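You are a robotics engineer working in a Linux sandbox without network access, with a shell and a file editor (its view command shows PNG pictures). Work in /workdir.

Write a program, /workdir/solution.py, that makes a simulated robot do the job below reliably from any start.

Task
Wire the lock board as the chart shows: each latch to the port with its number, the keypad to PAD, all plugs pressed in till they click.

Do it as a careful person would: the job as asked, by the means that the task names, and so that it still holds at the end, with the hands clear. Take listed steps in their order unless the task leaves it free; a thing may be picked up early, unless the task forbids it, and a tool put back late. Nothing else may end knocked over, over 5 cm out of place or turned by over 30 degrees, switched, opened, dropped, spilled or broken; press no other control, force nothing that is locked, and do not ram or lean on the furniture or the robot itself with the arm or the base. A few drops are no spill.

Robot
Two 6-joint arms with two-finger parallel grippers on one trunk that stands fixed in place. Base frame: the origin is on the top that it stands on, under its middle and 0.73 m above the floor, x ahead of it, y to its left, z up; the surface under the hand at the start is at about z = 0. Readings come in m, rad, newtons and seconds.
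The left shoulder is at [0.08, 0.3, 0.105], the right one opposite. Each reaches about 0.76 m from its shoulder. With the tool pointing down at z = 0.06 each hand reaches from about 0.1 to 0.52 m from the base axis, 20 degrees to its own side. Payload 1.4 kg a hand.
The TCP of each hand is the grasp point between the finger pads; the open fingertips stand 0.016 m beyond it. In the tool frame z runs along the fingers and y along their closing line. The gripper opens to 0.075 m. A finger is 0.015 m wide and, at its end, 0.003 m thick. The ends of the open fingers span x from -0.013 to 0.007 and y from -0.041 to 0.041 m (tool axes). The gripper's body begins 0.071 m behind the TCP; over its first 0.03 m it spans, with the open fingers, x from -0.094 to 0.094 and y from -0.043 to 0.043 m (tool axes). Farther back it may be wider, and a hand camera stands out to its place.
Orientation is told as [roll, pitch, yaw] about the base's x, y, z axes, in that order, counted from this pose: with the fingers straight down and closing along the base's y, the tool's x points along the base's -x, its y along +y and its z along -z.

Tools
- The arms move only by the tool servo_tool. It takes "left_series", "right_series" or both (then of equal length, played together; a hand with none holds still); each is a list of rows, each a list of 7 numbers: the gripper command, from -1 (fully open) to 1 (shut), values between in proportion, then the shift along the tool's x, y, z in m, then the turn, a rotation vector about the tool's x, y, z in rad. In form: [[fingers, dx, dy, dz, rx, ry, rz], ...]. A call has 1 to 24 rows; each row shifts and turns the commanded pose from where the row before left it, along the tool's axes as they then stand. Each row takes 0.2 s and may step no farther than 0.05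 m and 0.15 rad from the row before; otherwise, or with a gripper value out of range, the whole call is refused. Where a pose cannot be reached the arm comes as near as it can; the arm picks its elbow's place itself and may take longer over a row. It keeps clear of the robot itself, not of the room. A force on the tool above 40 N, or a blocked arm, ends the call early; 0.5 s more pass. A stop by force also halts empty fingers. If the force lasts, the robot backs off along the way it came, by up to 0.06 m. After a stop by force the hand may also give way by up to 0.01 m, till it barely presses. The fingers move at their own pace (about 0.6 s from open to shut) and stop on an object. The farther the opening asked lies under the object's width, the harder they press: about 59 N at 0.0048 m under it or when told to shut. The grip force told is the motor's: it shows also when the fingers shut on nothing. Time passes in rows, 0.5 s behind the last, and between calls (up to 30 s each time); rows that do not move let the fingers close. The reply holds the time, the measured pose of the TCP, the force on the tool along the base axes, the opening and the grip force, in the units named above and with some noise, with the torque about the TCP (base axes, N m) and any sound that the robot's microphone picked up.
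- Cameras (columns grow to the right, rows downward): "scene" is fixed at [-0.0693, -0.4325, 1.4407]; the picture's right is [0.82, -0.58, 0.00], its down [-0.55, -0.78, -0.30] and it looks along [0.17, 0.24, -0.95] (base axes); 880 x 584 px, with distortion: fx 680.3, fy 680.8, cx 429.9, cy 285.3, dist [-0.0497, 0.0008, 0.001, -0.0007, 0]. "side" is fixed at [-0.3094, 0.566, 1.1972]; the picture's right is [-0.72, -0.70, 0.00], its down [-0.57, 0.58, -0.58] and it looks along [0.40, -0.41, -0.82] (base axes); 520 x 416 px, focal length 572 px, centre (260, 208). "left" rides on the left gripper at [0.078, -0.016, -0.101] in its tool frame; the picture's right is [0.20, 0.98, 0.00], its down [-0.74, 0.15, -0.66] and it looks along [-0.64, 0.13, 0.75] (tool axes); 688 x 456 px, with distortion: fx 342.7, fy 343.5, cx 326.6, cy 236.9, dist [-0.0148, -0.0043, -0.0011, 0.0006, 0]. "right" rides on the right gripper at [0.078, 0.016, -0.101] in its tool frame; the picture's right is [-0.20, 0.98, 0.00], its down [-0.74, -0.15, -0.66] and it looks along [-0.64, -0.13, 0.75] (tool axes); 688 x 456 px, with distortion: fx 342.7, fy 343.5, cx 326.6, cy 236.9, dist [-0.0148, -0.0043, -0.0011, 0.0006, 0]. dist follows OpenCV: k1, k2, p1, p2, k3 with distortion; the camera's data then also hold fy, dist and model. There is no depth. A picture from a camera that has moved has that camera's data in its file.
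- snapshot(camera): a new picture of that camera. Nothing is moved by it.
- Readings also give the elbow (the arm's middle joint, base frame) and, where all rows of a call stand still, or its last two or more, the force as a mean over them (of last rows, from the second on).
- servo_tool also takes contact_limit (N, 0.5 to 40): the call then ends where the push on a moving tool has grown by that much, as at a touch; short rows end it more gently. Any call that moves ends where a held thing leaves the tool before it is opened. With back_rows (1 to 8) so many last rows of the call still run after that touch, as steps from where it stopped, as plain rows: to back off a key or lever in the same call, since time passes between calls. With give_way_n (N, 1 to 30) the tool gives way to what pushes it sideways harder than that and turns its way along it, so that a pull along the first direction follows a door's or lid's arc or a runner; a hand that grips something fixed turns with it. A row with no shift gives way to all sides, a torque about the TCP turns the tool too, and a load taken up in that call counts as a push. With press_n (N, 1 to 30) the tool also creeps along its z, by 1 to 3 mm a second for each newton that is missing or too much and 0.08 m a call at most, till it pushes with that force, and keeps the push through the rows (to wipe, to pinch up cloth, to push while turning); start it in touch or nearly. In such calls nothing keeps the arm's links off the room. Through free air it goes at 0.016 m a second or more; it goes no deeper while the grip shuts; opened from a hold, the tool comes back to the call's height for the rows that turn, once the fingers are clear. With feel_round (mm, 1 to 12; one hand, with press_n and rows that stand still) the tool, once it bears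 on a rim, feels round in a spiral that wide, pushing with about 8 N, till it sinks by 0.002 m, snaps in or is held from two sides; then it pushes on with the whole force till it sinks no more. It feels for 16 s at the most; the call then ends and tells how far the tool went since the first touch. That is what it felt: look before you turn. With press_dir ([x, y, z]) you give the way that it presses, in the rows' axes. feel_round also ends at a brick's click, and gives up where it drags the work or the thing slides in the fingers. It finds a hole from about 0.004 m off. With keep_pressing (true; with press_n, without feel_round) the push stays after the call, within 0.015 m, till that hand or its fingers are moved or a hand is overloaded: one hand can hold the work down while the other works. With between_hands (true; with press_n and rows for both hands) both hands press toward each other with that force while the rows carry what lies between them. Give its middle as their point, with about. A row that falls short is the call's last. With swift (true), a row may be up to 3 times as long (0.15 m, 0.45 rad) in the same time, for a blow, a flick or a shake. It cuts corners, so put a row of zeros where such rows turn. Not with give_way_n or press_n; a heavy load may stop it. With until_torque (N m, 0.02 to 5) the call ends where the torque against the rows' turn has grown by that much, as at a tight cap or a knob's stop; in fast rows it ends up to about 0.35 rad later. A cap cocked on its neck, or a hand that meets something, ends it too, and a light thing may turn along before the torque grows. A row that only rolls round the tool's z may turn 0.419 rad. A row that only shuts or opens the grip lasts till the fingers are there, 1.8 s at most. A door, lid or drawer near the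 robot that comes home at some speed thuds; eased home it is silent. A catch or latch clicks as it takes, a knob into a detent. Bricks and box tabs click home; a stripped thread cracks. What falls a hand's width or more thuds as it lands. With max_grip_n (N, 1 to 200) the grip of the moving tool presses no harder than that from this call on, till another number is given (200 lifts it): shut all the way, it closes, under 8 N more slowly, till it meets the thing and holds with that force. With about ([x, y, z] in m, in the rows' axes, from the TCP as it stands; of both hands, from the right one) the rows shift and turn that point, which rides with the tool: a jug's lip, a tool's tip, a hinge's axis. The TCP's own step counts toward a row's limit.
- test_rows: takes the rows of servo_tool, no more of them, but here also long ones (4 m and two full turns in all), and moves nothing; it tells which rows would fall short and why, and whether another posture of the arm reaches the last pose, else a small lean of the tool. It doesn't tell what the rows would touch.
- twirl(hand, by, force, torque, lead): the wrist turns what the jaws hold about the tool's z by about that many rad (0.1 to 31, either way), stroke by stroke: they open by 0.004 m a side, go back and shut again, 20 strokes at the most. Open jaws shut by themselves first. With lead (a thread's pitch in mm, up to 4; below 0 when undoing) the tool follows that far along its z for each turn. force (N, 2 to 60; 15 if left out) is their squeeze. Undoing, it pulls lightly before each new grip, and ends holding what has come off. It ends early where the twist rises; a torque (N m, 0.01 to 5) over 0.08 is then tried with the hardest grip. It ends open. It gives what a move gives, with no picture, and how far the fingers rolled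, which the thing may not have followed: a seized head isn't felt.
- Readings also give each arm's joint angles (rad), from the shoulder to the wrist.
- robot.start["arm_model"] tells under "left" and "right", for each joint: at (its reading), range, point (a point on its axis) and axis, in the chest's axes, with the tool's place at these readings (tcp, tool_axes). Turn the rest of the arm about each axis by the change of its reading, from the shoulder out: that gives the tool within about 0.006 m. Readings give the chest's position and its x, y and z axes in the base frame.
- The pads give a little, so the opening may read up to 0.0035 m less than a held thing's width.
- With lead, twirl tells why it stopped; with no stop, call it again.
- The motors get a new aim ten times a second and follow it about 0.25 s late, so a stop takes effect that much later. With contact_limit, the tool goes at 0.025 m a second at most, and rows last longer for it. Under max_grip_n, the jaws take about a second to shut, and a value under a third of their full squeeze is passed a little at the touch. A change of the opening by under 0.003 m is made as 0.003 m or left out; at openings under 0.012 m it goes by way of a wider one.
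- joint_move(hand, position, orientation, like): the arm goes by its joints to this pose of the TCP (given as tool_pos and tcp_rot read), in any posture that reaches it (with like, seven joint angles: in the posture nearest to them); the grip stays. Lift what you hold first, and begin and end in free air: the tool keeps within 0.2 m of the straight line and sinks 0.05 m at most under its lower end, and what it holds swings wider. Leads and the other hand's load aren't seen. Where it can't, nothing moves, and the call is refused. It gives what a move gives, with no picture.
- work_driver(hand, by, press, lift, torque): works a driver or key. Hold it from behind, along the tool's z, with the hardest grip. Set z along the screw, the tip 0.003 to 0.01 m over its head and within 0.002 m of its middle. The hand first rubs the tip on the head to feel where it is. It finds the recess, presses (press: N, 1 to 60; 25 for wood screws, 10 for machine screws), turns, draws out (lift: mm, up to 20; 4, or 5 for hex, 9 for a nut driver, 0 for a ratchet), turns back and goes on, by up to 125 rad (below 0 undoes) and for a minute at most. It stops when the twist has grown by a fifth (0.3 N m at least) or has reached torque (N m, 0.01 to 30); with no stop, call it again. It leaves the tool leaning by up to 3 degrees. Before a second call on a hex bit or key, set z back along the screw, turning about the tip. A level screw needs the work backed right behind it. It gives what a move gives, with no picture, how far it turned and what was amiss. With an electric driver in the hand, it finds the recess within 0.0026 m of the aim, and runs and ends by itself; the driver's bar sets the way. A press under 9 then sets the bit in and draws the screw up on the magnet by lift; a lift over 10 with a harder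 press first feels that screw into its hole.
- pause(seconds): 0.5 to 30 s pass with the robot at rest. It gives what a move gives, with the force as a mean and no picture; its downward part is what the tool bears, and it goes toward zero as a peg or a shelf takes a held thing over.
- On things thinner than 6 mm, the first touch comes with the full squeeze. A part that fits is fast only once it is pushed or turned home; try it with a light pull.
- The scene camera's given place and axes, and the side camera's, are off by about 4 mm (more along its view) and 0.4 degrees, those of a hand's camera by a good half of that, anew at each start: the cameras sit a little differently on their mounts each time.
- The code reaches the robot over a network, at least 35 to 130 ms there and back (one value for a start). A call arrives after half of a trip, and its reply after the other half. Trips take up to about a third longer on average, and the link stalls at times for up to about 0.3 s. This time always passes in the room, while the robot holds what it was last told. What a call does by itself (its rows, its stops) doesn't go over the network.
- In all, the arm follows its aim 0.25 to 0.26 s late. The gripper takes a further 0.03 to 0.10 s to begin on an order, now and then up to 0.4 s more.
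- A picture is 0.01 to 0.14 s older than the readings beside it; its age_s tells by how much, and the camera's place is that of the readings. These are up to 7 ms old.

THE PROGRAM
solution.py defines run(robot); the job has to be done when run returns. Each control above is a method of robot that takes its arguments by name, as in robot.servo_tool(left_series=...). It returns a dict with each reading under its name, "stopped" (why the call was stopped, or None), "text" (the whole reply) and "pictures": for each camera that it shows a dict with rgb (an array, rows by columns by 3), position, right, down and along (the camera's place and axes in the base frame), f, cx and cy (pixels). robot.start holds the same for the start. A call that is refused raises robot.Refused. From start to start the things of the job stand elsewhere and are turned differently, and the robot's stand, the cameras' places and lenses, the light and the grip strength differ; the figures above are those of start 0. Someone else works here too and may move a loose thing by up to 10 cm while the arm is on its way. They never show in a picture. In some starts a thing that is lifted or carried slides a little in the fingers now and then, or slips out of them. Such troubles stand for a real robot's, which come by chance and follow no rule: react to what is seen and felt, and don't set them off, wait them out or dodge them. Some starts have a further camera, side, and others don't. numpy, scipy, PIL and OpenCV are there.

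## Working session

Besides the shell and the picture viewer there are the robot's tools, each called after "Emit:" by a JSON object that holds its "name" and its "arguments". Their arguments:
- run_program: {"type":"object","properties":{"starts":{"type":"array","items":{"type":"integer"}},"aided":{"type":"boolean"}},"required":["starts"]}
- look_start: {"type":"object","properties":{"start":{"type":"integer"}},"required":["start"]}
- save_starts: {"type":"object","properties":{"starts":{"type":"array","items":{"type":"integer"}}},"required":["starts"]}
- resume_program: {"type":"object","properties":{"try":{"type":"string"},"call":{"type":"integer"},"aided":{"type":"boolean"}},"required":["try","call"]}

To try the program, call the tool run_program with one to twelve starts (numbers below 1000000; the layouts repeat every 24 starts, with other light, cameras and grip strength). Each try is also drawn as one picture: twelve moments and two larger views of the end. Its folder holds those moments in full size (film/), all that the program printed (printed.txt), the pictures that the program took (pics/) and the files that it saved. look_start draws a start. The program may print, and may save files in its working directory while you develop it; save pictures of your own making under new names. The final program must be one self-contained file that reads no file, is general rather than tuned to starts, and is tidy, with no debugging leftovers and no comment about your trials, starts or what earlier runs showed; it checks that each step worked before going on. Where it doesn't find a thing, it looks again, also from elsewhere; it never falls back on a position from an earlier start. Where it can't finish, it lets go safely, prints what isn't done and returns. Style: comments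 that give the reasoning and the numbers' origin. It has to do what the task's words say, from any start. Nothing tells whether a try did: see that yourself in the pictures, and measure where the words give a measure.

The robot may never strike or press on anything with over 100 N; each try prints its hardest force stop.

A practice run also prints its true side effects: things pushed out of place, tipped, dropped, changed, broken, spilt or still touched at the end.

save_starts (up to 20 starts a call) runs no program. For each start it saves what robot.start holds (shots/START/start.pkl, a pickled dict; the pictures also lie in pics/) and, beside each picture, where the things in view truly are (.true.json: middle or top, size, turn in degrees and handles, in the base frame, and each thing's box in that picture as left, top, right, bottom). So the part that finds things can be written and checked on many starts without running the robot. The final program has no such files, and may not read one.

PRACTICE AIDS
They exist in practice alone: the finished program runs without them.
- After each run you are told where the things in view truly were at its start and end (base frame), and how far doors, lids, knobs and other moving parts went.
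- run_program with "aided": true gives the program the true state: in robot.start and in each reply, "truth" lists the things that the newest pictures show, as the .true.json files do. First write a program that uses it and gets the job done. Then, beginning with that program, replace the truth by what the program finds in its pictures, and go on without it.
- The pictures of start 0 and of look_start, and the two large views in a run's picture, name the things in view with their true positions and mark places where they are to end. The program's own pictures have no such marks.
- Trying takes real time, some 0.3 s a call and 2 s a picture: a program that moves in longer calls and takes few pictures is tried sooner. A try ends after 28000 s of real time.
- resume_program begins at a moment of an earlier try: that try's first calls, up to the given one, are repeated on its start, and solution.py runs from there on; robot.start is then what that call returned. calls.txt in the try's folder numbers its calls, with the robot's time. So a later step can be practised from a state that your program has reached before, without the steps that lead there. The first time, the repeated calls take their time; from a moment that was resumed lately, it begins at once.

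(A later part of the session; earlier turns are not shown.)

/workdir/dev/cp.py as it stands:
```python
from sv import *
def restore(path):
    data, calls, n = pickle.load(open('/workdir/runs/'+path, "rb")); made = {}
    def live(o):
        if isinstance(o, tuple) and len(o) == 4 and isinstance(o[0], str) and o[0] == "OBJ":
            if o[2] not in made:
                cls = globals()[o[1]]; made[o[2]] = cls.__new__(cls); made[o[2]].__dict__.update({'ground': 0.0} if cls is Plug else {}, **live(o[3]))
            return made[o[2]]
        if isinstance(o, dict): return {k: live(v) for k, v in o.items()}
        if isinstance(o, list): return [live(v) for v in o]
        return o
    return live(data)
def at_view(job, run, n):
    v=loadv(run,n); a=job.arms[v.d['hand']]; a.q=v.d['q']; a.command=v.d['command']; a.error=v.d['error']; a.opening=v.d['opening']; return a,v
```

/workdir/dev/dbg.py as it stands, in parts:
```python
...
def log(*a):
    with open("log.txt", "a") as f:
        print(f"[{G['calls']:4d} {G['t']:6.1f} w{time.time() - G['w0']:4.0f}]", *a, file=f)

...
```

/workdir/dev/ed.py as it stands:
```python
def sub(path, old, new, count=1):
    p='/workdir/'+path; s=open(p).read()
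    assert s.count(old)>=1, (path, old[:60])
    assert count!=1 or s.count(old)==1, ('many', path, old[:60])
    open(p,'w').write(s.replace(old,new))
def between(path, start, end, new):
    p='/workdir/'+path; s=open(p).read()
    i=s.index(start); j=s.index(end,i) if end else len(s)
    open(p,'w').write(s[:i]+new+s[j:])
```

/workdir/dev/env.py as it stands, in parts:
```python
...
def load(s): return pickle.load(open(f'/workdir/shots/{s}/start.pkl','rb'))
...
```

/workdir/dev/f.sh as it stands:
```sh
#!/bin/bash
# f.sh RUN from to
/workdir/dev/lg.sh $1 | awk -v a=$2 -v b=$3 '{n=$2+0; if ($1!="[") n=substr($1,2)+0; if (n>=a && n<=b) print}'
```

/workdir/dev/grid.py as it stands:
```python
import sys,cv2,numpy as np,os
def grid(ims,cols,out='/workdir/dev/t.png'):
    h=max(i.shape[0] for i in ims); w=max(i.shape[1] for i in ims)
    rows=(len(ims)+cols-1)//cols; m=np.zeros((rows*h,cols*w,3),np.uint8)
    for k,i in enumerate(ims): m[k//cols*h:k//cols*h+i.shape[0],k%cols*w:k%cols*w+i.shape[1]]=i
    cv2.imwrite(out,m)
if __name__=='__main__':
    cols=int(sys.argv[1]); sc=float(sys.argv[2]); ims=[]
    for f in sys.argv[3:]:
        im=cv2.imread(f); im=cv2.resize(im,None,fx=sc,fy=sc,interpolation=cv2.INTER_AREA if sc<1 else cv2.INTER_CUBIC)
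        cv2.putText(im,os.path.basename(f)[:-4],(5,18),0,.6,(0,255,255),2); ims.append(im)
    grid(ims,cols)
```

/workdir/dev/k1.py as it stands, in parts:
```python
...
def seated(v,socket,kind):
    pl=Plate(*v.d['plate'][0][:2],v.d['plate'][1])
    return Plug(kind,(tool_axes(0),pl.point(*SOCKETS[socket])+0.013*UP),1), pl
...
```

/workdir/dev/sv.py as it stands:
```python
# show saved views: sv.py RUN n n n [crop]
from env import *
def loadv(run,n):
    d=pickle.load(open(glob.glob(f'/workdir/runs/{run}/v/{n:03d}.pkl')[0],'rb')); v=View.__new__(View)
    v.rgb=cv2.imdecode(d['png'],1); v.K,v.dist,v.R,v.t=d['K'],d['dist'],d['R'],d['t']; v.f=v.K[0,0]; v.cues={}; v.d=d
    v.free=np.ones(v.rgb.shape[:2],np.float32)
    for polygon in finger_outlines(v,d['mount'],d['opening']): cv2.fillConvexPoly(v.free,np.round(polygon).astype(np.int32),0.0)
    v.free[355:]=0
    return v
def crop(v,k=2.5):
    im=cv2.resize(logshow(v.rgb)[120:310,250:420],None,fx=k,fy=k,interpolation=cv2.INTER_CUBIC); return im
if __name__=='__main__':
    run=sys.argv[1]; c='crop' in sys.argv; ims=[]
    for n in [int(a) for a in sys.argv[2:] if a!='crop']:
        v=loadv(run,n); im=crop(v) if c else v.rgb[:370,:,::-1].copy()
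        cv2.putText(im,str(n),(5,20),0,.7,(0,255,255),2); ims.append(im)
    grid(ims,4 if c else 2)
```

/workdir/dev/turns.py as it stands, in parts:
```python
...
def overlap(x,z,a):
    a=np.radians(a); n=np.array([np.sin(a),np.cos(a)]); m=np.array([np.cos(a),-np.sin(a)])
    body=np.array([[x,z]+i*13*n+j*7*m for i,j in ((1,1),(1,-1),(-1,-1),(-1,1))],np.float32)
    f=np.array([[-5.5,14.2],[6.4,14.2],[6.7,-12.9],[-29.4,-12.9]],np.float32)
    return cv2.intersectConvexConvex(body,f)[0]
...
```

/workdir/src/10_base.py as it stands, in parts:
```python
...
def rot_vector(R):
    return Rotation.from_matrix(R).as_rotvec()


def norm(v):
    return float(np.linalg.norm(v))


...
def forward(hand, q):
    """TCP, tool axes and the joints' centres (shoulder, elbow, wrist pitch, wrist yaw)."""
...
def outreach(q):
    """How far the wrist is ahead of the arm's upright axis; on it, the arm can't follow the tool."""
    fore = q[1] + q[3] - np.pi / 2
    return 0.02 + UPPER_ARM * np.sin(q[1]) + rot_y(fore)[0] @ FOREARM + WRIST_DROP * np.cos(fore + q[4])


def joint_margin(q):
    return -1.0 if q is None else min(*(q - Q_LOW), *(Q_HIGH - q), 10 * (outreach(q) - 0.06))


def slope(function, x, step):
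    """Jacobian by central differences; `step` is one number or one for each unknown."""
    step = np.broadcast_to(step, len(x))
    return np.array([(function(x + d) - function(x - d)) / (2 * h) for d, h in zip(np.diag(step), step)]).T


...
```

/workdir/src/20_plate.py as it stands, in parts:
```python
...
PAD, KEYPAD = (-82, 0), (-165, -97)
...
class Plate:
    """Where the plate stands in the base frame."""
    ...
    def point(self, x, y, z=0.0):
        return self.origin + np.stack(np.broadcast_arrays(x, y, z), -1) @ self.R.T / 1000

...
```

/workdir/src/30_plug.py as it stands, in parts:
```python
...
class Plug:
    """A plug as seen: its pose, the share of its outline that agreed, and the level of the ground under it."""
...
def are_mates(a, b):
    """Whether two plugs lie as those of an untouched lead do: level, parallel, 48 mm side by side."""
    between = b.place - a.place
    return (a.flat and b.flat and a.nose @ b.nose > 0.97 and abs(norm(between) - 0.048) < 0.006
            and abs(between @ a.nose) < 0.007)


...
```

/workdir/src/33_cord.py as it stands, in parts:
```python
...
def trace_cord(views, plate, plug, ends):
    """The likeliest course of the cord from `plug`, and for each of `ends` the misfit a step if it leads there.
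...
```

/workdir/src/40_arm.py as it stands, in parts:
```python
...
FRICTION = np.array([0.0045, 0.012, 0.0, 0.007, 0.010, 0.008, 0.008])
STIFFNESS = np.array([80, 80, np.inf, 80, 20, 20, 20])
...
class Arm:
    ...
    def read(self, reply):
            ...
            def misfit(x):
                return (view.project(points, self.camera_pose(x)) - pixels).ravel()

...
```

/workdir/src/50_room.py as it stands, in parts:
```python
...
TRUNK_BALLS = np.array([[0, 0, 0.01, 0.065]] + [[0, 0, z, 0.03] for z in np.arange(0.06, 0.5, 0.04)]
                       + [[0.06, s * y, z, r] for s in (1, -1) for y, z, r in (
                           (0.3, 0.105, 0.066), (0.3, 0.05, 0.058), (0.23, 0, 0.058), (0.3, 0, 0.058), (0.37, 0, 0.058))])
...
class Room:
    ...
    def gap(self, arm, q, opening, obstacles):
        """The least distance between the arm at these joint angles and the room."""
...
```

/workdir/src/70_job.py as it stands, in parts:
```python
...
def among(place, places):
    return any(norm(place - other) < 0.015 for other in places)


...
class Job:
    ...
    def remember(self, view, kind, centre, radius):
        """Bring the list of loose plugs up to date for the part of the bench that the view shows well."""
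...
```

View /workdir/dev/t.png

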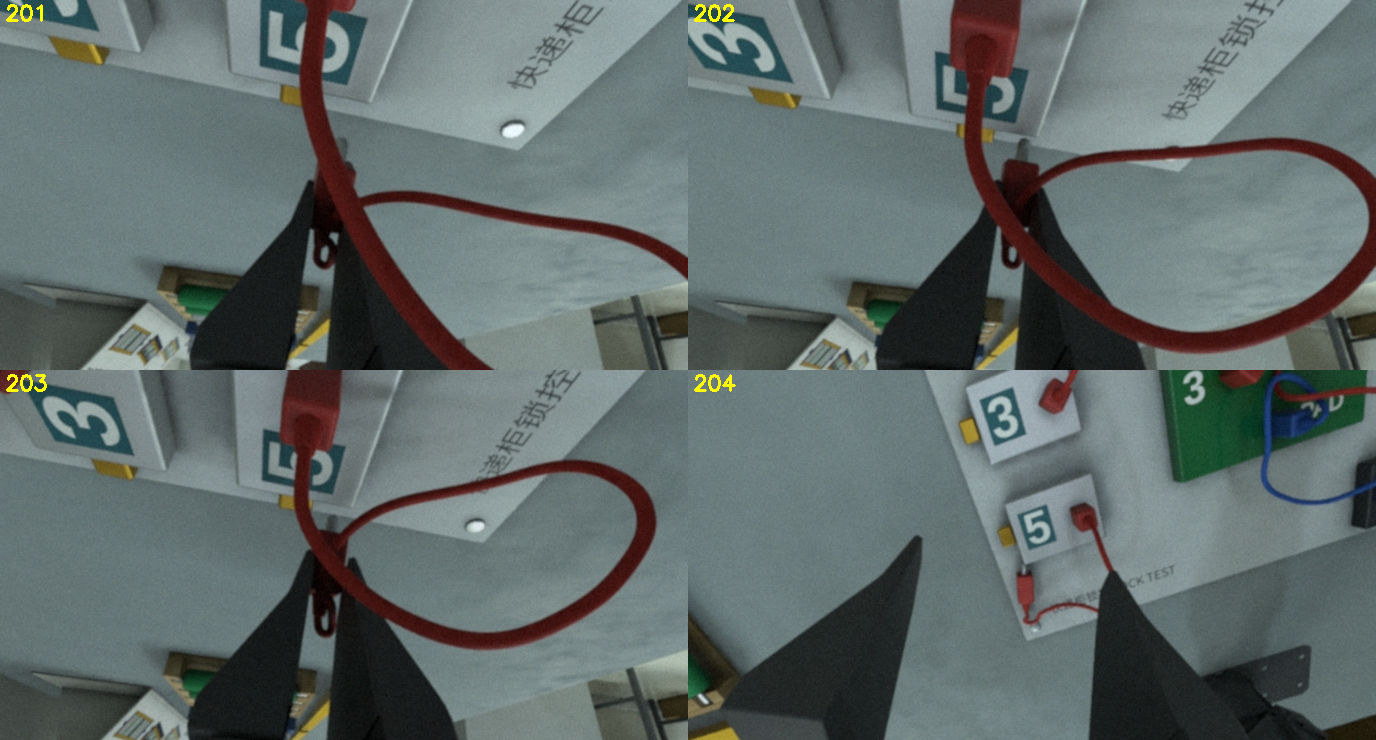

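```bash
cd /workdir/dev; cat > t_q.py <<'E'
from cp import *
np.set_printoptions(precision=2,suppress=True,linewidth=200)
import sys
for a in sys.argv[1:]:
    run,ns=a.split(':')
    cps=sorted(glob.glob(f'/workdir/runs/{run}/cp*.pkl'))
    job=restore(run+'/'+cps[-1].split('/')[-1])
    for n in map(int,ns.split(',')):
        arm,v=at_view(job,run,n); q=arm.q
        def f(q):
            p,R,_=forward(arm.hand,q); return np.r_[p,rot_vector(R@R0.T)*0.1]
        R0=forward(arm.hand,q)[1]
        J=np.delete(slope(f,q,1e-4),2,1)
        tau=np.delete(FRICTION*np.nan_to_num(STIFFNESS,posinf=0),2)
        A=np.linalg.inv(J.T)[:3]*tau
        print(run,n,q,f"outreach {outreach(q):.3f} margin {joint_margin(q):.2f} friction force up to {np.linalg.norm(np.abs(A).sum(1)):.0f}  gap {job.room.gap(arm,q,arm.opening,TRUNK_BALLS)*1000:.0f}")
E
python3 t_q.py 041_start41:204,208 041_start46:54,182,203,208; grep -n "limit at" ../runs/041_start{47,27,44}/log.txt | cut -c1-150
```

```text
041_start41 204 [-0.6  -0.55  0.    2.79  0.55  1.16  1.47] outreach 0.137 margin 0.26 friction force up to 14  gap 11
041_start41 208 [-0.81 -0.34  0.    2.84  0.51  0.85  1.69] outreach 0.137 margin 0.22 friction force up to 15  gap 12
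041_start46 54 [ 0.35 -0.01  0.    2.07  0.66  1.24 -0.74] outreach 0.292 margin 0.88 friction force up to 8  gap 42
041_start46 182 [-0.43 -0.06  0.    2.13  0.89  1.78  0.86] outreach 0.262 margin 0.65 friction force up to 8  gap 25
041_start46 203 [-0.52 -0.07  0.    2.12  0.86  1.95  1.  ] outreach 0.263 margin 0.68 friction force up to 9  gap 30
041_start46 208 [-1.43  0.09  0.    2.49  0.7   0.85  1.39] outreach 0.216 margin 0.57 friction force up to 9  gap 13
../runs/041_start47/log.txt:264:[ 245  411.1 w 605]    !! servo_tool heard snap stopped stopped in row 6 (left hand): the force on the tool passed its
../runs/041_start27/log.txt:276:[ 247  381.0 w 540]    !! servo_tool heard snap stopped stopped in row 6 (left hand): the force on the tool passed its
../runs/041_start44/log.txt:670:[ 668  955.4 w1455]    !! servo_tool heard snap stopped stopped in row 6 (left hand): the force on the tool passed its
```

```bash
cd /workdir/dev; python3 sv.py 041_start41 204 208; cp t.png t1.png;  python3 sv.py 041_start46 54 182 207 208; python3 -c "
import cv2,numpy as np
a=cv2.imread('t1.png');b=cv2.imread('t.png');cv2.imwrite('t.png',np.vstack([a,b]))"
```

```text
(no output)
```

View /workdir/dev/t.png

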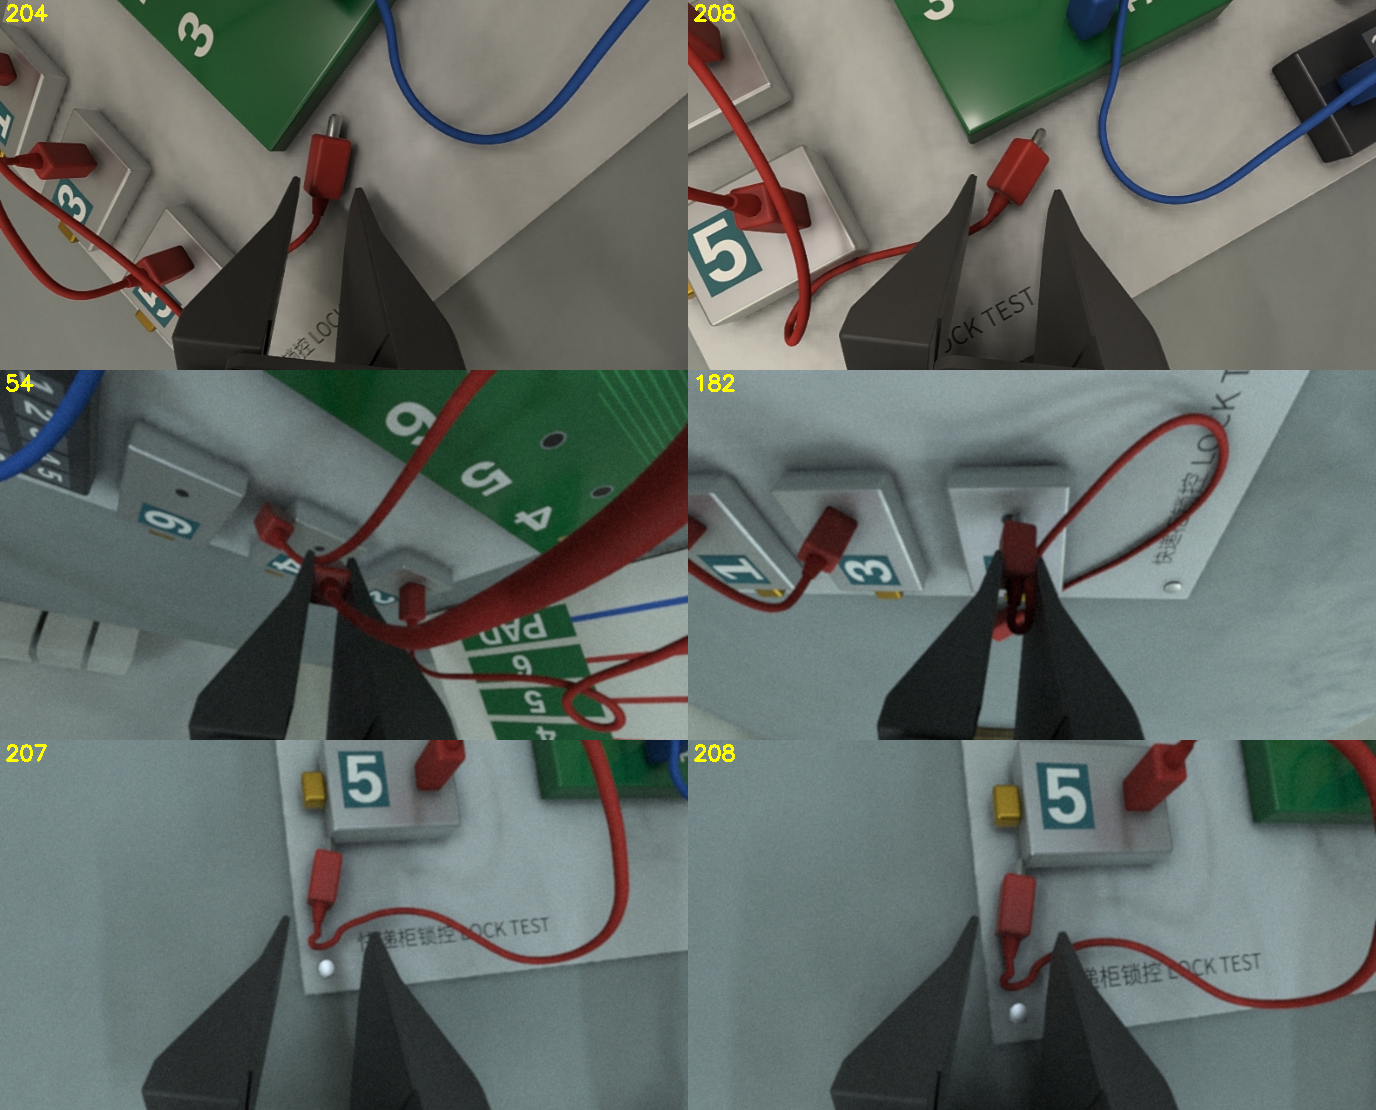

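```bash
cd /workdir; grep -h -o "!! servo_tool heard [A-Za-z]* stopped stopped in row [0-9]* ([a-z]* hand): the force on the tool passed its limit at [0-9]* N" runs/0{2[5-9],3*,4*}_*/log.txt | sed 's/.*heard \([A-Za-z]*\) .* at \([0-9]*\) N/\1 \2/' | sort | uniq -c; grep -l "limit at [5-9][0-9] N\|limit at [0-9][0-9][0-9] N" runs/*/log.txt; cat dev/turns.py
```

```text
      1 None 154
     12 None 40
      1 None 41
      1 None 43
      1 None 44
      1 None 45
      1 None 98
     14 snap 40
runs/034_start16/log.txt
runs/041_start46/log.txt
import re,glob
from env import *
def overlap(x,z,a):
    a=np.radians(a); n=np.array([np.sin(a),np.cos(a)]); m=np.array([np.cos(a),-np.sin(a)])
    body=np.array([[x,z]+i*13*n+j*7*m for i,j in ((1,1),(1,-1),(-1,-1),(-1,1))],np.float32)
    f=np.array([[-5.5,14.2],[6.4,14.2],[6.7,-12.9],[-29.4,-12.9]],np.float32)
    return cv2.intersectConvexConvex(body,f)[0]
for f in [] if __name__!="__main__" else sorted(glob.glob('/workdir/runs/'+sys.argv[1]+'*/log.txt')):
    cur=None
    for l in open(f):
        m=re.search(r'TURN \(x(\S+) y\S+ z(\S+) a(-?\d+)( n)?\) -> (-?\d+).*tilts \[ *(\S+) ',l)
        if m:
            if cur: print(cur,'AGAIN')
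            cur=f"{f[14:-8]:12s}{l[1:5]} t{float(m[6]):4.0f}{m[4] or '  '}"; continue
        if cur is None: continue
        m=re.search(r'held \(x(\S+) y\S+ z(\S+) a(-?\d+)( n)?\) q(\S+)',l)
        if m: cur+=f" ({float(m[1]):.0f},{float(m[2]):.0f},{m[3]}|{overlap(float(m[1]),float(m[2]),int(m[3])):.0f})"
        if 'INSERT' in l: print(cur); cur=None
        elif 'RECOVER' in l: print(cur,'LOST' if 'left the tool' in l else 'FAIL'); cur=None
```

```bash
cd /workdir/dev; cat > turns2.py <<'E'
import re,glob,collections
from turns import overlap
import numpy as np
steps=[];ins=[]
for f in sorted(glob.glob('/workdir/runs/03[89]*/log.txt')+glob.glob('/workdir/runs/04*/log.txt')):
    L=open(f).read().splitlines(); last=None; inturn=False
    for i,l in enumerate(L):
        if 'TURN' in l: inturn=True
        m=re.search(r'(held|INSERT \S+ ?\d?) \(x(\S+) y\S+ z(\S+) a(-?\d+)',l)
        if m: last=(overlap(float(m[2]),float(m[3]),int(m[4])),int(m[4]),float(m[3]))
        if 'INSERT' in l:
            inturn=False
            nxt=next((k for k in L[i+1:] if 'snap' in k or 'RECOVER' in k),'')
            ins.append((*last,'snap' in nxt))
        if 'RECOVER' in l: inturn=False
        if inturn and 'settled' in l:
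            nxt=next((k for k in L[i+1:] if 'INSERT' in k or 'RECOVER' in k),'')
            nx2=next((k for k in L[i+1:] if 'INSERT' in k or 'RECOVER' in k or 'settled' in k),'')
            fin=next((k for k in L[i+1:] if 'snap' in k or 'RECOVER' in k),'')
            steps.append((*last,'RECOVER' in nx2,'snap' in fin))
S=np.array(steps,float);I=np.array(ins,float)
for a,b in ((0,30),(30,50),(50,70),(70,90),(90,110),(110,130),(130,160),(160,400)):
    m=(S[:,0]>=a)&(S[:,0]<b); k=(I[:,0]>=a)&(I[:,0]<b)
    print(a,b,'steps',m.sum(),'lost at once',int(S[m,3].sum()),'ends snapped',int(S[m,4].sum()),'| inserts',k.sum(),'ok',int(I[k,3].sum()))
E
python3 turns2.py; python3 -c "
from turns import overlap
print(overlap(-4.3,23.3,48),overlap(-0.6,18.5,59))"
```

```text
0 30 steps 35 lost at once 8 ends snapped 6 | inserts 25 ok 21
30 50 steps 16 lost at once 1 ends snapped 7 | inserts 21 ok 18
50 70 steps 22 lost at once 2 ends snapped 9 | inserts 23 ok 22
70 90 steps 18 lost at once 0 ends snapped 13 | inserts 43 ok 42
90 110 steps 49 lost at once 1 ends snapped 35 | inserts 76 ok 73
110 130 steps 93 lost at once 1 ends snapped 84 | inserts 66 ok 65
130 160 steps 277 lost at once 2 ends snapped 230 | inserts 93 ok 87
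160 400 steps 939 lost at once 8 ends snapped 781 | inserts 108 ok 105
4.7700724601745605 59.929447174072266
```

```bash
cd /workdir; cat src/33_cord.py; W=260 dev/f.sh 041_start44 184 243 | grep -v "land\|settled\|bear\|held (\|GAUGED" | cut -c1-330
```

```text
# ---------------------------------------------------------------------------
# Cords in pictures
# ---------------------------------------------------------------------------

CORD_STEP = 0.006
CORD_STEPS = 49                     # give or take 3: a cord measures 0.3 m from sleeve to sleeve
CORD_ARCH = 0.18                    # so it arches no higher than this


def cord_end(plug):
    return plug.place + SHAPE[plug.kind].sleeve[:, 2].min() * plug.nose


def cord_misfit(view, kind, plate):
    """What speaks against a cord at given points: 0 on its colour, 3 well off it, 0.6 if they are hidden."""
    # Over the green board a thin cord is washed out, but still a ridge of its hue.
    level = np.log(view.balanced() + 7)
    hue = level[..., 0 if kind == "red" else 2] - level[..., 1]
    ridge = (hue > 0.08) & (cv2.morphologyEx(hue, cv2.MORPH_TOPHAT, np.ones((9, 9))) > 0.35)
    off = cv2.distanceTransform(np.uint8(~ridge & (view.colour(kind) < -0.5)), cv2.DIST_L2, 5)
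    high = np.minimum(cv2.GaussianBlur(off, (0, 0), 0.8) ** 2 / 4, 3) - 0.6
    high *= cv2.erode(view.free, np.ones((5, 5)))
    low = high.copy()
    for x, y, a, b in (BOARD_BOX, KEYPAD_BOX, *LATCH_BOX.values()):
        top = view.project(plate.point(x + a * CORNERS[:, 0], y + b * CORNERS[:, 1]))
        cv2.fillConvexPoly(low, np.round(hull(top)).astype(np.int32), 0.0)
    return lambda points: 0.6 + np.where(points[..., 2] < TOP, view.sample(low, points), view.sample(high, points))


def cord_beams(misfits, plug):
    """Follow the cord from `plug` through space by a beam search over its bends.

    Gives after each step the best paths, their last directions and their costs.
    """
    bends = np.vstack([np.zeros((1, 2))] + [ring(size, 0)[::skip, :2] for size, skip in ((0.13, 2), (0.3, 1), (0.5, 2))])
    paths, ways, costs = cord_end(plug)[None, None], -plug.nose[None], np.zeros(1)
    while True:
        yield paths, ways, costs
        across = np.cross(ways, np.eye(3)[np.abs(ways).argmin(1)])
        across /= np.linalg.norm(across, axis=1, keepdims=True)
        ways = ways[:, None] + bends @ np.stack([across, np.cross(ways, across)], 1)
        ways /= np.linalg.norm(ways, axis=2, keepdims=True)
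        points = paths[:, -1:] + CORD_STEP * ways
        astray = points[..., 2] - np.clip(points[..., 2], -0.002, CORD_ARCH)
        costs = costs[:, None] + (bends ** 2).sum(1) / 0.1 + (astray / 0.003) ** 2
        costs += sum(misfit(points) for misfit in misfits) * 2 / len(misfits)
        # Of paths that end alike only the best is kept, so that the beam stays broad.
        order = np.argsort(costs, axis=None)[:12000]
        cells = np.round(np.dstack([points / 0.003, ways / 0.4]).reshape(-1, 6)[order]) @ 997.0 ** np.arange(-1, 5)
        i, j = np.unravel_index(order[np.sort(np.unique(cells, return_index=True)[1])[:1500]], costs.shape)
        paths, ways, costs = np.hstack([paths[i], points[i, j, None]]), ways[i, j], costs[i, j]


def trace_cord(views, plate, plug, ends):
    """The likeliest course of the cord from `plug`, and for each of `ends` the misfit a step if it leads there.

    A search may lose its cord where another one crosses, so one comes to meet it from each end.
    """
    misfits = [cord_misfit(view, plug.kind, plate) for view in views]
    out, scores = list(itertools.islice(cord_beams(misfits, plug), CORD_STEPS + 1)), []
    for end in ends:
        back, least = list(itertools.islice(cord_beams(misfits, end), 36)), np.inf
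        for step in (20, 30, 40, CORD_STEPS):
            paths, ways, costs = out[step - 3]
            for other, against, more in back[CORD_STEPS - step:CORD_STEPS - step + 7:2]:
                joint = cdist(np.c_[paths[:, -1] / 0.004, 2.2 * ways], np.c_[other[:, -1] / 0.004, -2.2 * against], "sqeuclidean")
                least = min(least, (joint + costs[:, None] + more).min())
        scores.append(least / CORD_STEPS)
    return out[-1][0][0], scores
[ 184 259.1] === CONNECT red latch 4 port 4
[ 184 259.1] best of 4: 8.0 r[-153.5 -285.2 7.3] hd89 tl90 y0.0 q0.92 right [-153.7 -292.5 15.1] f89 t35 r1
[ 186 268.4] v55 right [-156.7 -321.8 59.5] f89 t35 r0 marks 0 d[0. 0. 0.] 
[ 186 268.4] track r[-156.5 -284.6 6. ] hd90 tl90 y0.0 q0.93 TRUE[-143.4 -286.1 4.7] hd-270 tl90
[ 186 268.4] grasp 6.0 [-156.2 -291.8 13.8] f90 t35 r-1 (x1.5 y0.0 z10.5 a55) 0.032
[ 188 270.2] v56 right [-156.9 -301.9 27.4] f90 t35 r-1 marks 0 d[0. 0. 0.] 
[ 188 270.2] track r[-156. -284.4 7.9] hd91 tl90 y0.1 q0.89 TRUE[-143.4 -286.1 4.7] hd-270 tl90
[ 193 275.6] v57 right [-155.9 -289.2 64.4] f90 t35 r-1 marks 0 d[0. 0. 0.] 
[ 193 275.6] cp source [-153.5 -285.2 7.3]
[ 193 275.6] TURN (x1.2 y0.1 z10.1 a55) -> 25 at [ -32. -132. 18.] way [ 0. -1. 0.] tilts [-20. -20.]
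[ 196 283.1] v58 right [ -30. -116.7 55.5] f-90 t-20 r-0 marks 10 d[-0.7 0.1 0.2] 
[ 200 287.1] v59 right [ -34.5 -129. 53.9] f-91 t-20 r1 marks 10 d[ 0.2 -0.2 -0.3] 
[ 204 291.1] v60 right [ -37.4 -133.5 55.1] f-90 t-20 r1 marks 9 d[ 0.1 -0.2 -0.3] 
[ 208 295.1] v61 right [ -37.5 -136.1 55.6] f-91 t-20 r2 marks 8 d[-0.3 0.2 -0.2] 
[ 209 297.0] INSERT latch 4 (x-4.1 y-0.2 z14.2 a32) facing 135
[ 211 302.1] v62 right [ -32.4 -148.7 78.9] f135 t-32 r-0 marks 6 d[ 0.2 -0.7 0.6] 
[ 213 305.2] v63 right [ -31.6 -149.2 49.4] f135 t-34 r0 marks 6 d[ 0.5 -0.4 0.7] TIP [ -24.2 -156.6 18.3]
[ 215 308.4] v64 right [ -25.9 -141.7 47.7] f135 t-32 r0 marks 7 d[-0. 0. 0.2] TIP [ -18.8 -149. 15.9]
[ 216 310.3] !! servo_tool heard snap stopped None
[ 220 314.7] === CONNECT red port 4 latch 4
[ 222 316.2] v65 right [-101.3 -189.5 151.5] f150 t-15 r0 marks 8 d[-0.8 0.5 0.7] 
[ 222 316.2] plugs (0.6s) r[ 91.5 -292. 8.4] hd-11 tl90 y0.0 q0.95; r[ 100.9 -255.1 8.5] hd-21 tl91 y0.0 q0.94; r[ -60.6 -231.3 10.9] hd-146 tl83 y0.9 q0.80; r[267.5 -56.8 14.2] hd131 tl131 y0.0 q0.45; r[256.2 -93. 8. ] hd-106 tl90 y0.0 q0.43
[ 224 322.4] v66 right [ -71.6 -199.6 156.2] f-61 t14 r1 marks 18 d[-0.8 0.3 -0.2] 
[ 224 322.4] plugs (0.3s) r[ -60.6 -231.7 9.2] hd-143 tl90 y0.0 q0.61
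[ 224 322.4] trace [ -60.6 -231.7 9.2] 0.42; [ 91.5 -292. 8.4] 5.84; [ 100.9 -255.1 8.5] 9.43; last [84. 11.3 74.9] zmax 112
[ 224 322.4] END r[ -60.6 -231.7 9.2] hd-143 tl90 y0.0 q0.61
[ 224 322.4] best of 1: 9.7 r[ -60.6 -231.7 9.2] hd-143 tl90 y0.0 q0.61 right [ -56.3 -228.1 18.5] f-143 t15 r-1
[ 226 329.8] v67 right [ -41.2 -217.2 69.8] f-143 t15 r-2 marks 11 d[ 1.6 1.8 -0. ] 
[ 226 329.8] plugs (0.3s) r[ -60.6 -231.8 10.3] hd-144 tl84 y1.0 q0.71
[ 226 329.8] track r[ -60.6 -231.8 10.3] hd-144 tl84 y1.0 q0.71 TRUE[ -48.3 -232.1 8.5] hd-90 tl78
[ 226 329.8] grasp 6.9 [ -57.6 -228.2 20.1] f-145 t9 r-8 (x2.9 y0.0 z10.5 a75) 0.032
[ 228 332.1] v68 right [ -54.5 -225.8 39.7] f-146 t8 r-8 marks 5 d[-0.4 0.5 0.4] 
[ 228 332.1] plugs (0.2s) r[ -61.7 -231.7 15.4] hd-155 tl121 y0.8 q0.75
[ 228 332.1] track r[ -61.7 -231.7 15.4] hd-155 tl121 y0.8 q0.75 TRUE[ -48.3 -232.1 8.6] hd-89 tl78
[ 228 332.1] grasp inf
[ 228 332.1] RECOVER <run_path>.Setback: the plug can't be taken as it lies
[ 231 336.3] === CONNECT red port 4 latch 4
[ 233 339.7] v69 right [ -71.7 -199.9 156.9] f-60 t15 r1 marks 18 d[-1.1 -0. -0.4] 
[ 233 339.7] plugs (0.4s) r[ -59.7 -231.4 12.1] hd-145 tl70 y0.9 q0.67
[ 235 341.4] v70 right [ -85.7 -172. 150.2] f-60 t30 r-0 marks 14 d[ 0.5 0.4 -0.4] 
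[ 235 341.4] plugs (0.5s) r[ 103.1 -255.8 8. ] hd-20 tl90 y0.0 q0.87; r[ -60.2 -231.3 11.1] hd-144 tl79 y1.0 q0.67
[ 235 341.4] trace [ 91.5 -292. 8.4] 3.62; [ 103.1 -255.8 8. ] 4.97; [ -61.7 -231.7 15.4] 10.87; last [ 48.5 -67.5 130.2] zmax 183
[ 237 348.3] v71 right [ -71.4 -122.8 214.3] f-180 t-30 r-1 marks 10 d[-1.6 0.9 -0.1] 
[ 237 348.3] plugs (0.8s) r[ 91.3 -291.6 8.7] hd-11 tl90 y0.0 q0.94; r[ 101.7 -255.2 8.1] hd-20 tl90 y0.0 q0.91; r[229. -87.6 12.5] hd-121 tl79 y0.7 q0.55; r[242.3 -22.1 10.3] hd108 tl89 y0.4 q0.40
[ 237 348.3] trace [ 91.3 -291.6 8.7] 9.96; [ 101.7 -255.2 8.1] 12.54; [ -61.7 -231.7 15.4] 34.07; last [ 54.9 -18.6 119.6] zmax 172
[ 239 352.8] v72 right [ -99.2 -137.6 241.7] f-150 t-30 r0 marks 21 d[-1.5 0.3 -0.9] 
[ 239 352.8] plugs (0.6s) r[ 92.4 -292.7 8. ] hd-12 tl90 y0.0 q0.94; r[ 102.2 -255.2 8. ] hd-19 tl90 y0.0 q0.86; r[250.2 17. 10.1] hd-81 tl89 y0.5 q0.60; r[241.1 30.7 11.5] hd117 tl82 y0.5 q0.47; r[236.8 -18.5 10.6] hd102 tl87 y0.4 q0.41
[ 239 352.8] trace [ 92.4 -292.7 8. ] 6.16; [ 102.2 -255.2 8. ] 7.36; [ -61.7 -231.7 15.4] 24.19; last [ 57.8 -125.4 95.4] zmax 163
[ 241 357.2] v73 right [ -29.5 -175.2 207.6] f-120 t-30 r0 marks 21 d[-1.4 1.3 0.2] 
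[ 241 357.2] plugs (0.5s) r[180.5 112.5 20.3] hd3 tl37 y0.2 q0.54; r[161.1 158.5 12.8] hd174 tl74 y0.4 q0.52
[ 241 357.2] trace [ 102.2 -255.2 8. ] 1.00; [ 92.4 -292.7 8. ] 1.23; [ -61.7 -231.7 15.4] 22.40; last [-270.9 -149.4 171.8] zmax 172
[ 241 357.2] END r[ 102.2 -255.2 8. ] hd-19 tl90 y0.0 q0.86
[ 241 357.2] best of 1: 12.1 r[ 102.2 -255.2 8. ] hd-19 tl90 y0.0 q0.86 right [ 94. -252.4 15.5] f161 t-25 r1
[ 243 364.9] v74 right [ 73.2 -246.7 66.1] f160 t-25 r1 marks 0 d[0. 0. 0.] 
[ 243 364.9] track r[ 103.8 -258.5 5.2] hd-21 tl90 y0.0 q0.94 
[ 243 364.9] grasp 10.4 [ 94.6 -254.7 15.5] f159 t-25 r-1 (x-4.6 y0.0 z13.5 a-65) 0.032
```

```bash
cd /workdir/dev; python3 sv.py 041_start44 66 68 69 71 72 73
```

```text
(no output)
```

View /workdir/dev/t.png

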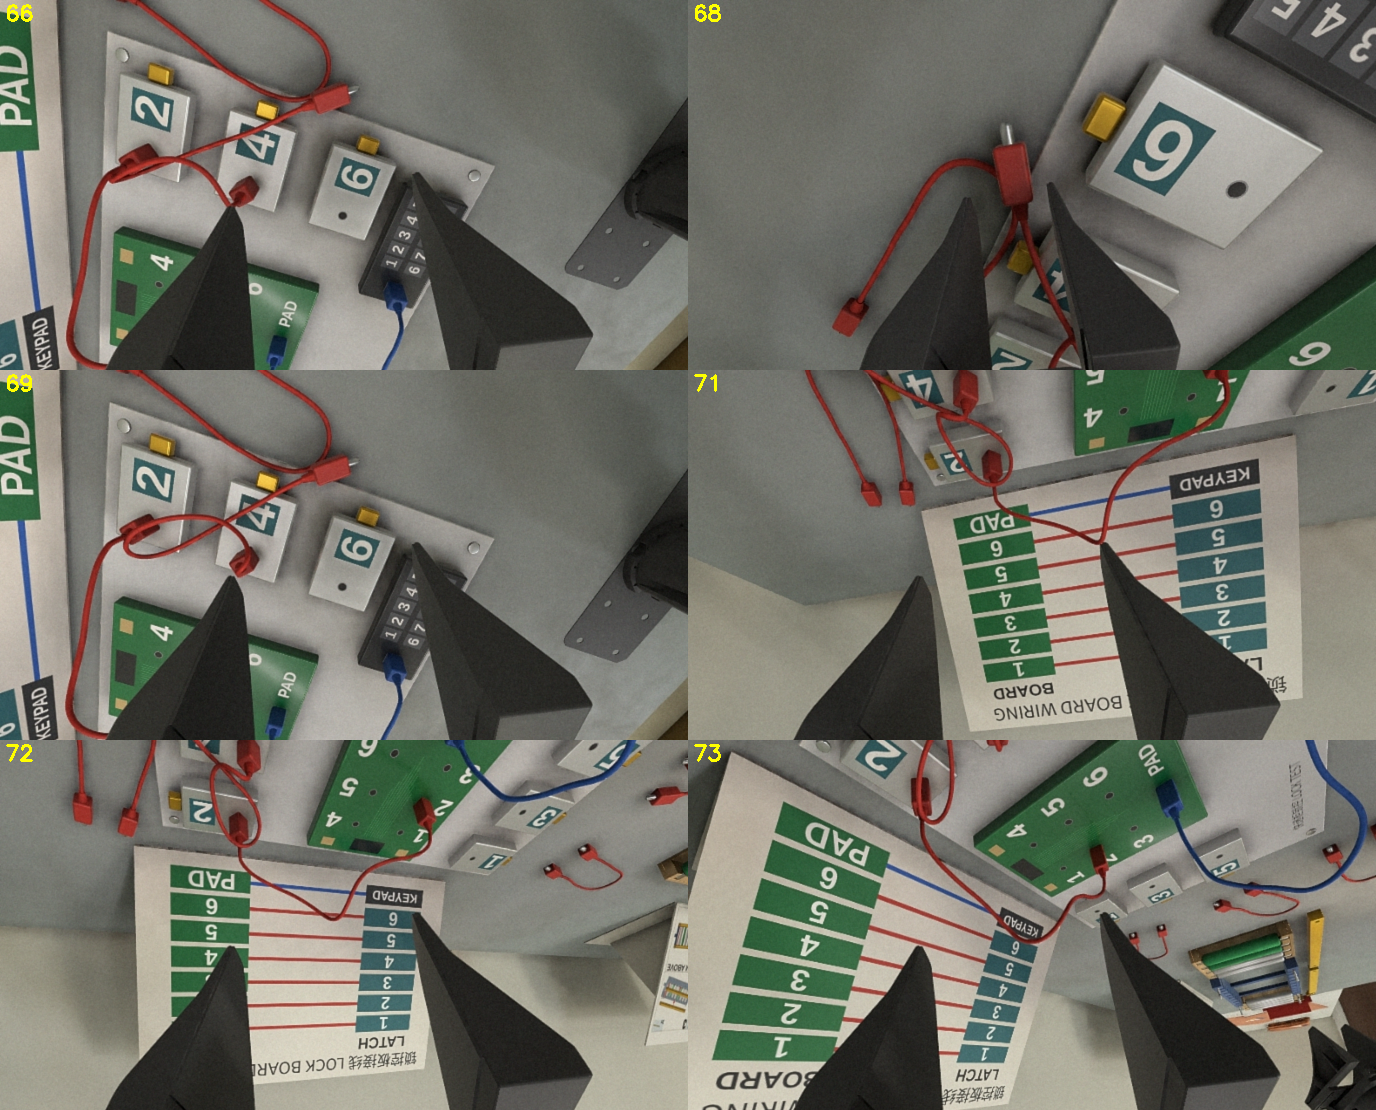

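```bash
cd /workdir/dev; cat env.py; cat > cordset.py <<'E'
# replay follow_cord's looks: candidates and views per trace call
import sys,glob,re
from cp import *
out=[]
for run in sys.argv[2:]:
    L=open(f'/workdir/runs/{run}/log.txt').read()
    for b in re.split(r'(?m)^(?=.*=== CONNECT)',L)[1:]:
        m=re.match(r'\[ *(\d+) .*=== CONNECT (red|blue) (latch \d|port \d|PAD|keypad) (latch \d|port \d|PAD|keypad)',b)
        if not m or '  END ' not in b or 'END seated' in b.split('  END ')[0]: continue
        head,tail=b.split('  END ',1)
        e=re.match(r'[rb]\[([^\]]*)\]',tail)
        job=restore(f'{run}/cp{int(m[1]):04d}.pkl')
        if m[4] not in job.room.seated: continue
        anchor=job.room.seated[m[4]]
        end=job.room.plate.point(*(np.array(e[1].split(),float)-[0,0,18])) if e else None
        vs=[int(x) for x in re.findall(r' v(\d+) ',head)]
        stale=list(job.room.loose); steps=[]
        for n in vs:
            v=loadv(run,n); job.remember(v,anchor.kind,anchor.place,0.36)
            steps.append((n,[(p.kind,p.pose,p.quality,p in stale) for p in job.room.loose if p.kind==anchor.kind and norm(p.place-anchor.place)<0.34]))
        out.append(dict(run=run,call=int(m[1]),anchor=(anchor.kind,anchor.pose),source=anchor.source,plate=(*job.room.plate.origin[:2],job.room.plate.yaw),end=end,steps=steps,
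            spares=[p.place for p in job.spares if p.kind==anchor.kind],socket=m[3],tries=job.tries[m[3]],spots=[p for k,p in job.spots if k==anchor.kind]))
pickle.dump(out,open(sys.argv[1],'wb')); print(len(out))
E
R=($(cd ../runs; ls -d 039_* 041_*)); (python3 cordset.py ca.pkl ${R[@]:0:12} &  python3 cordset.py cb.pkl ${R[@]:12:12}; wait) 2>&1 | tail
```

```text
import glob,json,pickle,time,sys
for _f in sorted(glob.glob('/workdir/src/[0-8]*.py')): exec(compile(open(_f).read(),_f,'exec'))
np.set_printoptions(precision=4,suppress=True,linewidth=200)
from grid import grid
def load(s): return pickle.load(open(f'/workdir/shots/{s}/start.pkl','rb'))
def loadview(f):
    c=json.load(open(f[:-4]+'.json')); c['rgb']=cv2.imread(f)[:,:,::-1].copy(); return View(c)
def drawplug(view,kind,pose,im,k=1,o=(0,0)):
    s=SHAPE[kind]
    for P,col in((s.body,(0,255,0)),(s.sleeve,(255,255,0)),(s.nose,(0,255,255))):
        cv2.polylines(im,[(((outline_of(view,P,pose)-o+.5)*k-.5)*8).astype(np.int32)],True,col,1,cv2.LINE_AA,3)
def loadkept(f):
    d=pickle.load(open(f,'rb')); v=View.__new__(View)
    v.rgb,v.K,v.dist,v.R,v.t=d['rgb'],d['K'],d['dist'],d['R'],d['t']; v.free=d['free'].astype(np.float32); v.f=v.K[0,0]; v.cues={}; v.extra=d['extra']
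    return v
def logshow(rgb):
    g=np.log(rgb[...,::-1].astype(np.float32)+4)-np.log(4); return np.clip(g/np.log(55)*255,0,255).astype(np.uint8)
D=np.degrees; Rd=np.radians
def scatter(x,y,title='',lim=None,size=(420,300),cols=None):
    im=np.full((size[1],size[0],3),255,np.uint8)
    x0,x1,y0,y1=lim or (min(x),max(x),min(y),max(y))
    P=lambda a,b:(int((a-x0)/(x1-x0)*size[0]),int((y1-b)/(y1-y0)*size[1]))
    st=lambda r:10**np.floor(np.log10(r/2.01))/2*(1 if r/10**np.floor(np.log10(r/2.01))<8 else 2)
    for a in np.arange(np.ceil(x0/st(x1-x0)),x1/st(x1-x0))*st(x1-x0): cv2.line(im,P(a,y0),P(a,y1),(150,)*3 if abs(a)<1e-9 else (225,)*3); cv2.putText(im,f'{a:g}',(P(a,0)[0]+1,size[1]-3),0,.35,(0,0,0))
    for b in np.arange(np.ceil(y0/st(y1-y0)),y1/st(y1-y0))*st(y1-y0): cv2.line(im,P(x0,b),P(x1,b),(150,)*3 if abs(b)<1e-9 else (225,)*3); cv2.putText(im,f'{b:g}',(2,P(0,b)[1]-2),0,.35,(0,0,0))
    for i,(a,b) in enumerate(zip(x,y)): cv2.circle(im,P(a,b),2,cols[i] if cols else (200,0,0),-1)
    cv2.putText(im,title,(40,15),0,.5,(0,0,200)); cv2.rectangle(im,(0,0),(size[0]-1,size[1]-1),(0,0,0)); return im
133
128
```

```bash
cd /workdir/dev; cat > cordstat.py <<'E'
from cp import *
import collections
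S=pickle.load(open('ca.pkl','rb'))+pickle.load(open('cb.pkl','rb'))
c=collections.Counter()
for s in S:
    if s['end'] is None: c['none']+=1; print('none',s['run'],s['call'],len(s['steps'])); continue
    ends=[Plug(k,p,q) for k,p,q,_ in s['steps'][-1][1]]
    sp=among(s['end'],s['spares'])
    wrong=[p for p in ends if norm(p.place-s['end'])>0.012]
    moved=[p for p in wrong if not among(p.place,s['spares'])]
    c['true among spares',sp]+=1; c['looks',len(s['steps'])]+=1; c['wrong',min(len(wrong),3)]+=1
    if sp: print('SPARE',s['run'],s['call'],s['socket'],s['tries'])
    if moved: c['other moved']+=1; print('  moved',s['run'],s['call'],s['socket'],[(round(min([norm(p.place-o) for o in s['spares']]+[1])*1000),round(p.quality,2),any(are_mates(p,o) for o in ends)) for p in moved])
for k in sorted(c,key=str): print(k,c[k])
E
python3 cordstat.py
```

```text
  moved 039_start49 988 port 1 [(72, np.float64(0.68), False)]
  moved 039_start51 551 port 2 [(131, np.float64(0.95), True), (90, np.float64(0.68), True)]
  moved 039_start52 630 port 1 [(18, np.float64(0.94), False)]
  moved 039_start52 945 port 5 [(1000, np.float64(0.74), False), (1000, np.float64(0.78), False)]
  moved 039_start54 859 latch 3 [(1000, np.float64(0.92), False)]
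  moved 039_start54 900 latch 3 [(1000, np.float64(0.93), False), (1000, np.float64(0.9), False)]
  moved 039_start55 166 PAD [(1000, np.float64(0.8), False)]
  moved 039_start56 61 PAD [(1000, np.float64(0.7), False)]
none 039_start66 111 6
  moved 039_start66 149 PAD [(1000, np.float64(0.83), False)]
  moved 039_start68 140 port 2 [(166, np.float64(0.61), False)]
SPARE 039_start68 453 port 6 1
  moved 041_start27 361 port 6 [(228, np.float64(0.65), False), (307, np.float64(0.63), False)]
  moved 041_start27 372 port 6 [(307, np.float64(0.63), False), (220, np.float64(0.73), False), (228, np.float64(0.65), False)]
  moved 041_start27 429 port 6 [(307, np.float64(0.63), False), (220, np.float64(0.73), False), (228, np.float64(0.65), False)]
  moved 041_start28 279 port 4 [(24, np.float64(0.77), False)]
  moved 041_start28 312 port 4 [(23, np.float64(0.71), False)]
  moved 041_start39 241 port 4 [(1000, np.float64(0.72), False), (1000, np.float64(0.66), False)]
  moved 041_start41 528 port 3 [(52, np.float64(0.87), True)]
  moved 041_start41 632 port 5 [(1000, np.float64(0.89), False)]
SPARE 041_start44 231 port 4 2
  moved 041_start44 231 port 4 [(166, np.float64(0.75), False)]
  moved 041_start46 127 port 2 [(199, np.float64(0.87), False), (245, np.float64(0.76), False)]
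  moved 041_start48 352 port 6 [(1000, np.float64(0.65), False)]
  moved 041_start48 379 port 6 [(1000, np.float64(0.65), False)]
('looks', 2) 225
('looks', 3) 23
('looks', 4) 5
('looks', 5) 5
('looks', 6) 2
('true among spares', False) 258
('true among spares', True) 2
('wrong', 0) 119
('wrong', 1) 12
('wrong', 2) 76
('wrong', 3) 53
none 1
other moved 22
```

```bash
cd /workdir/dev; cat > e.py <<'E'
from ed import *
sub('src/33_cord.py','''"""What speaks against a cord at given points: 0 on its colour, 3 well off it, 0.6 if they are hidden."""''',
 '''"""What speaks against a cord at given points: -0.6 on its colour, 2.4 well off it, 0 if they are hidden."""''')
sub('src/33_cord.py','lambda points: 0.6 + np.where(','lambda points: np.where(')
sub('src/33_cord.py','''        costs += sum(misfit(points) for misfit in misfits) * 2 / len(misfits)
''','''        # A cord could run anywhere where no picture shows it, so that counts against it.
        against = np.array([misfit(points) for misfit in misfits])
        costs += 2 * (against.mean(0) + 0.6) + UNSEEN * ~against.any(0)
''')
sub('src/33_cord.py','''CORD_ARCH = 0.18 ''','''UNSEEN = 1.2
CORD_ARCH = 0.18 ''')
E
python3 e.py; cat > cordeval.py <<'E'
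from cp import *
import env
S=pickle.load(open(sys.argv[1],'rb')); out=[]
for s in S:
    if s['end'] is None: continue
    if s['run']=='041_start44' and s['call']==231: s['end']=Plate(*s['plate']).point(-60.5,-231.5,-7)
    anchor=Plug(*s['anchor']); plate=Plate(*s['plate']); views=[]
    for n,ends in s['steps']:
        views=views[-2:]+[loadv(s['run'],n)]
        if len(views)<2 or not ends: continue
        ends=[Plug(k,p,q) for k,p,q,_ in ends]; sc=[]
        for u in (0,1.2):
            env.UNSEEN=u; sc.append(trace_cord(views,plate,anchor,ends)[1])
        out.append((s['run'],s['call'],n,[(norm(e.place-s['end'])<0.015,among(e.place,s['spares']),e.quality,*x) for e,x in zip(ends,zip(*sc))]))
pickle.dump(out,open(sys.argv[2],'wb'))
E
export OMP_NUM_THREADS=1 OPENBLAS_NUM_THREADS=1; time (python3 cordeval.py ca.pkl ea.pkl & python3 cordeval.py cb.pkl eb.pkl; wait)
```

```text
real	6m51.737s
user	13m1.739s
sys	0m17.676s
```

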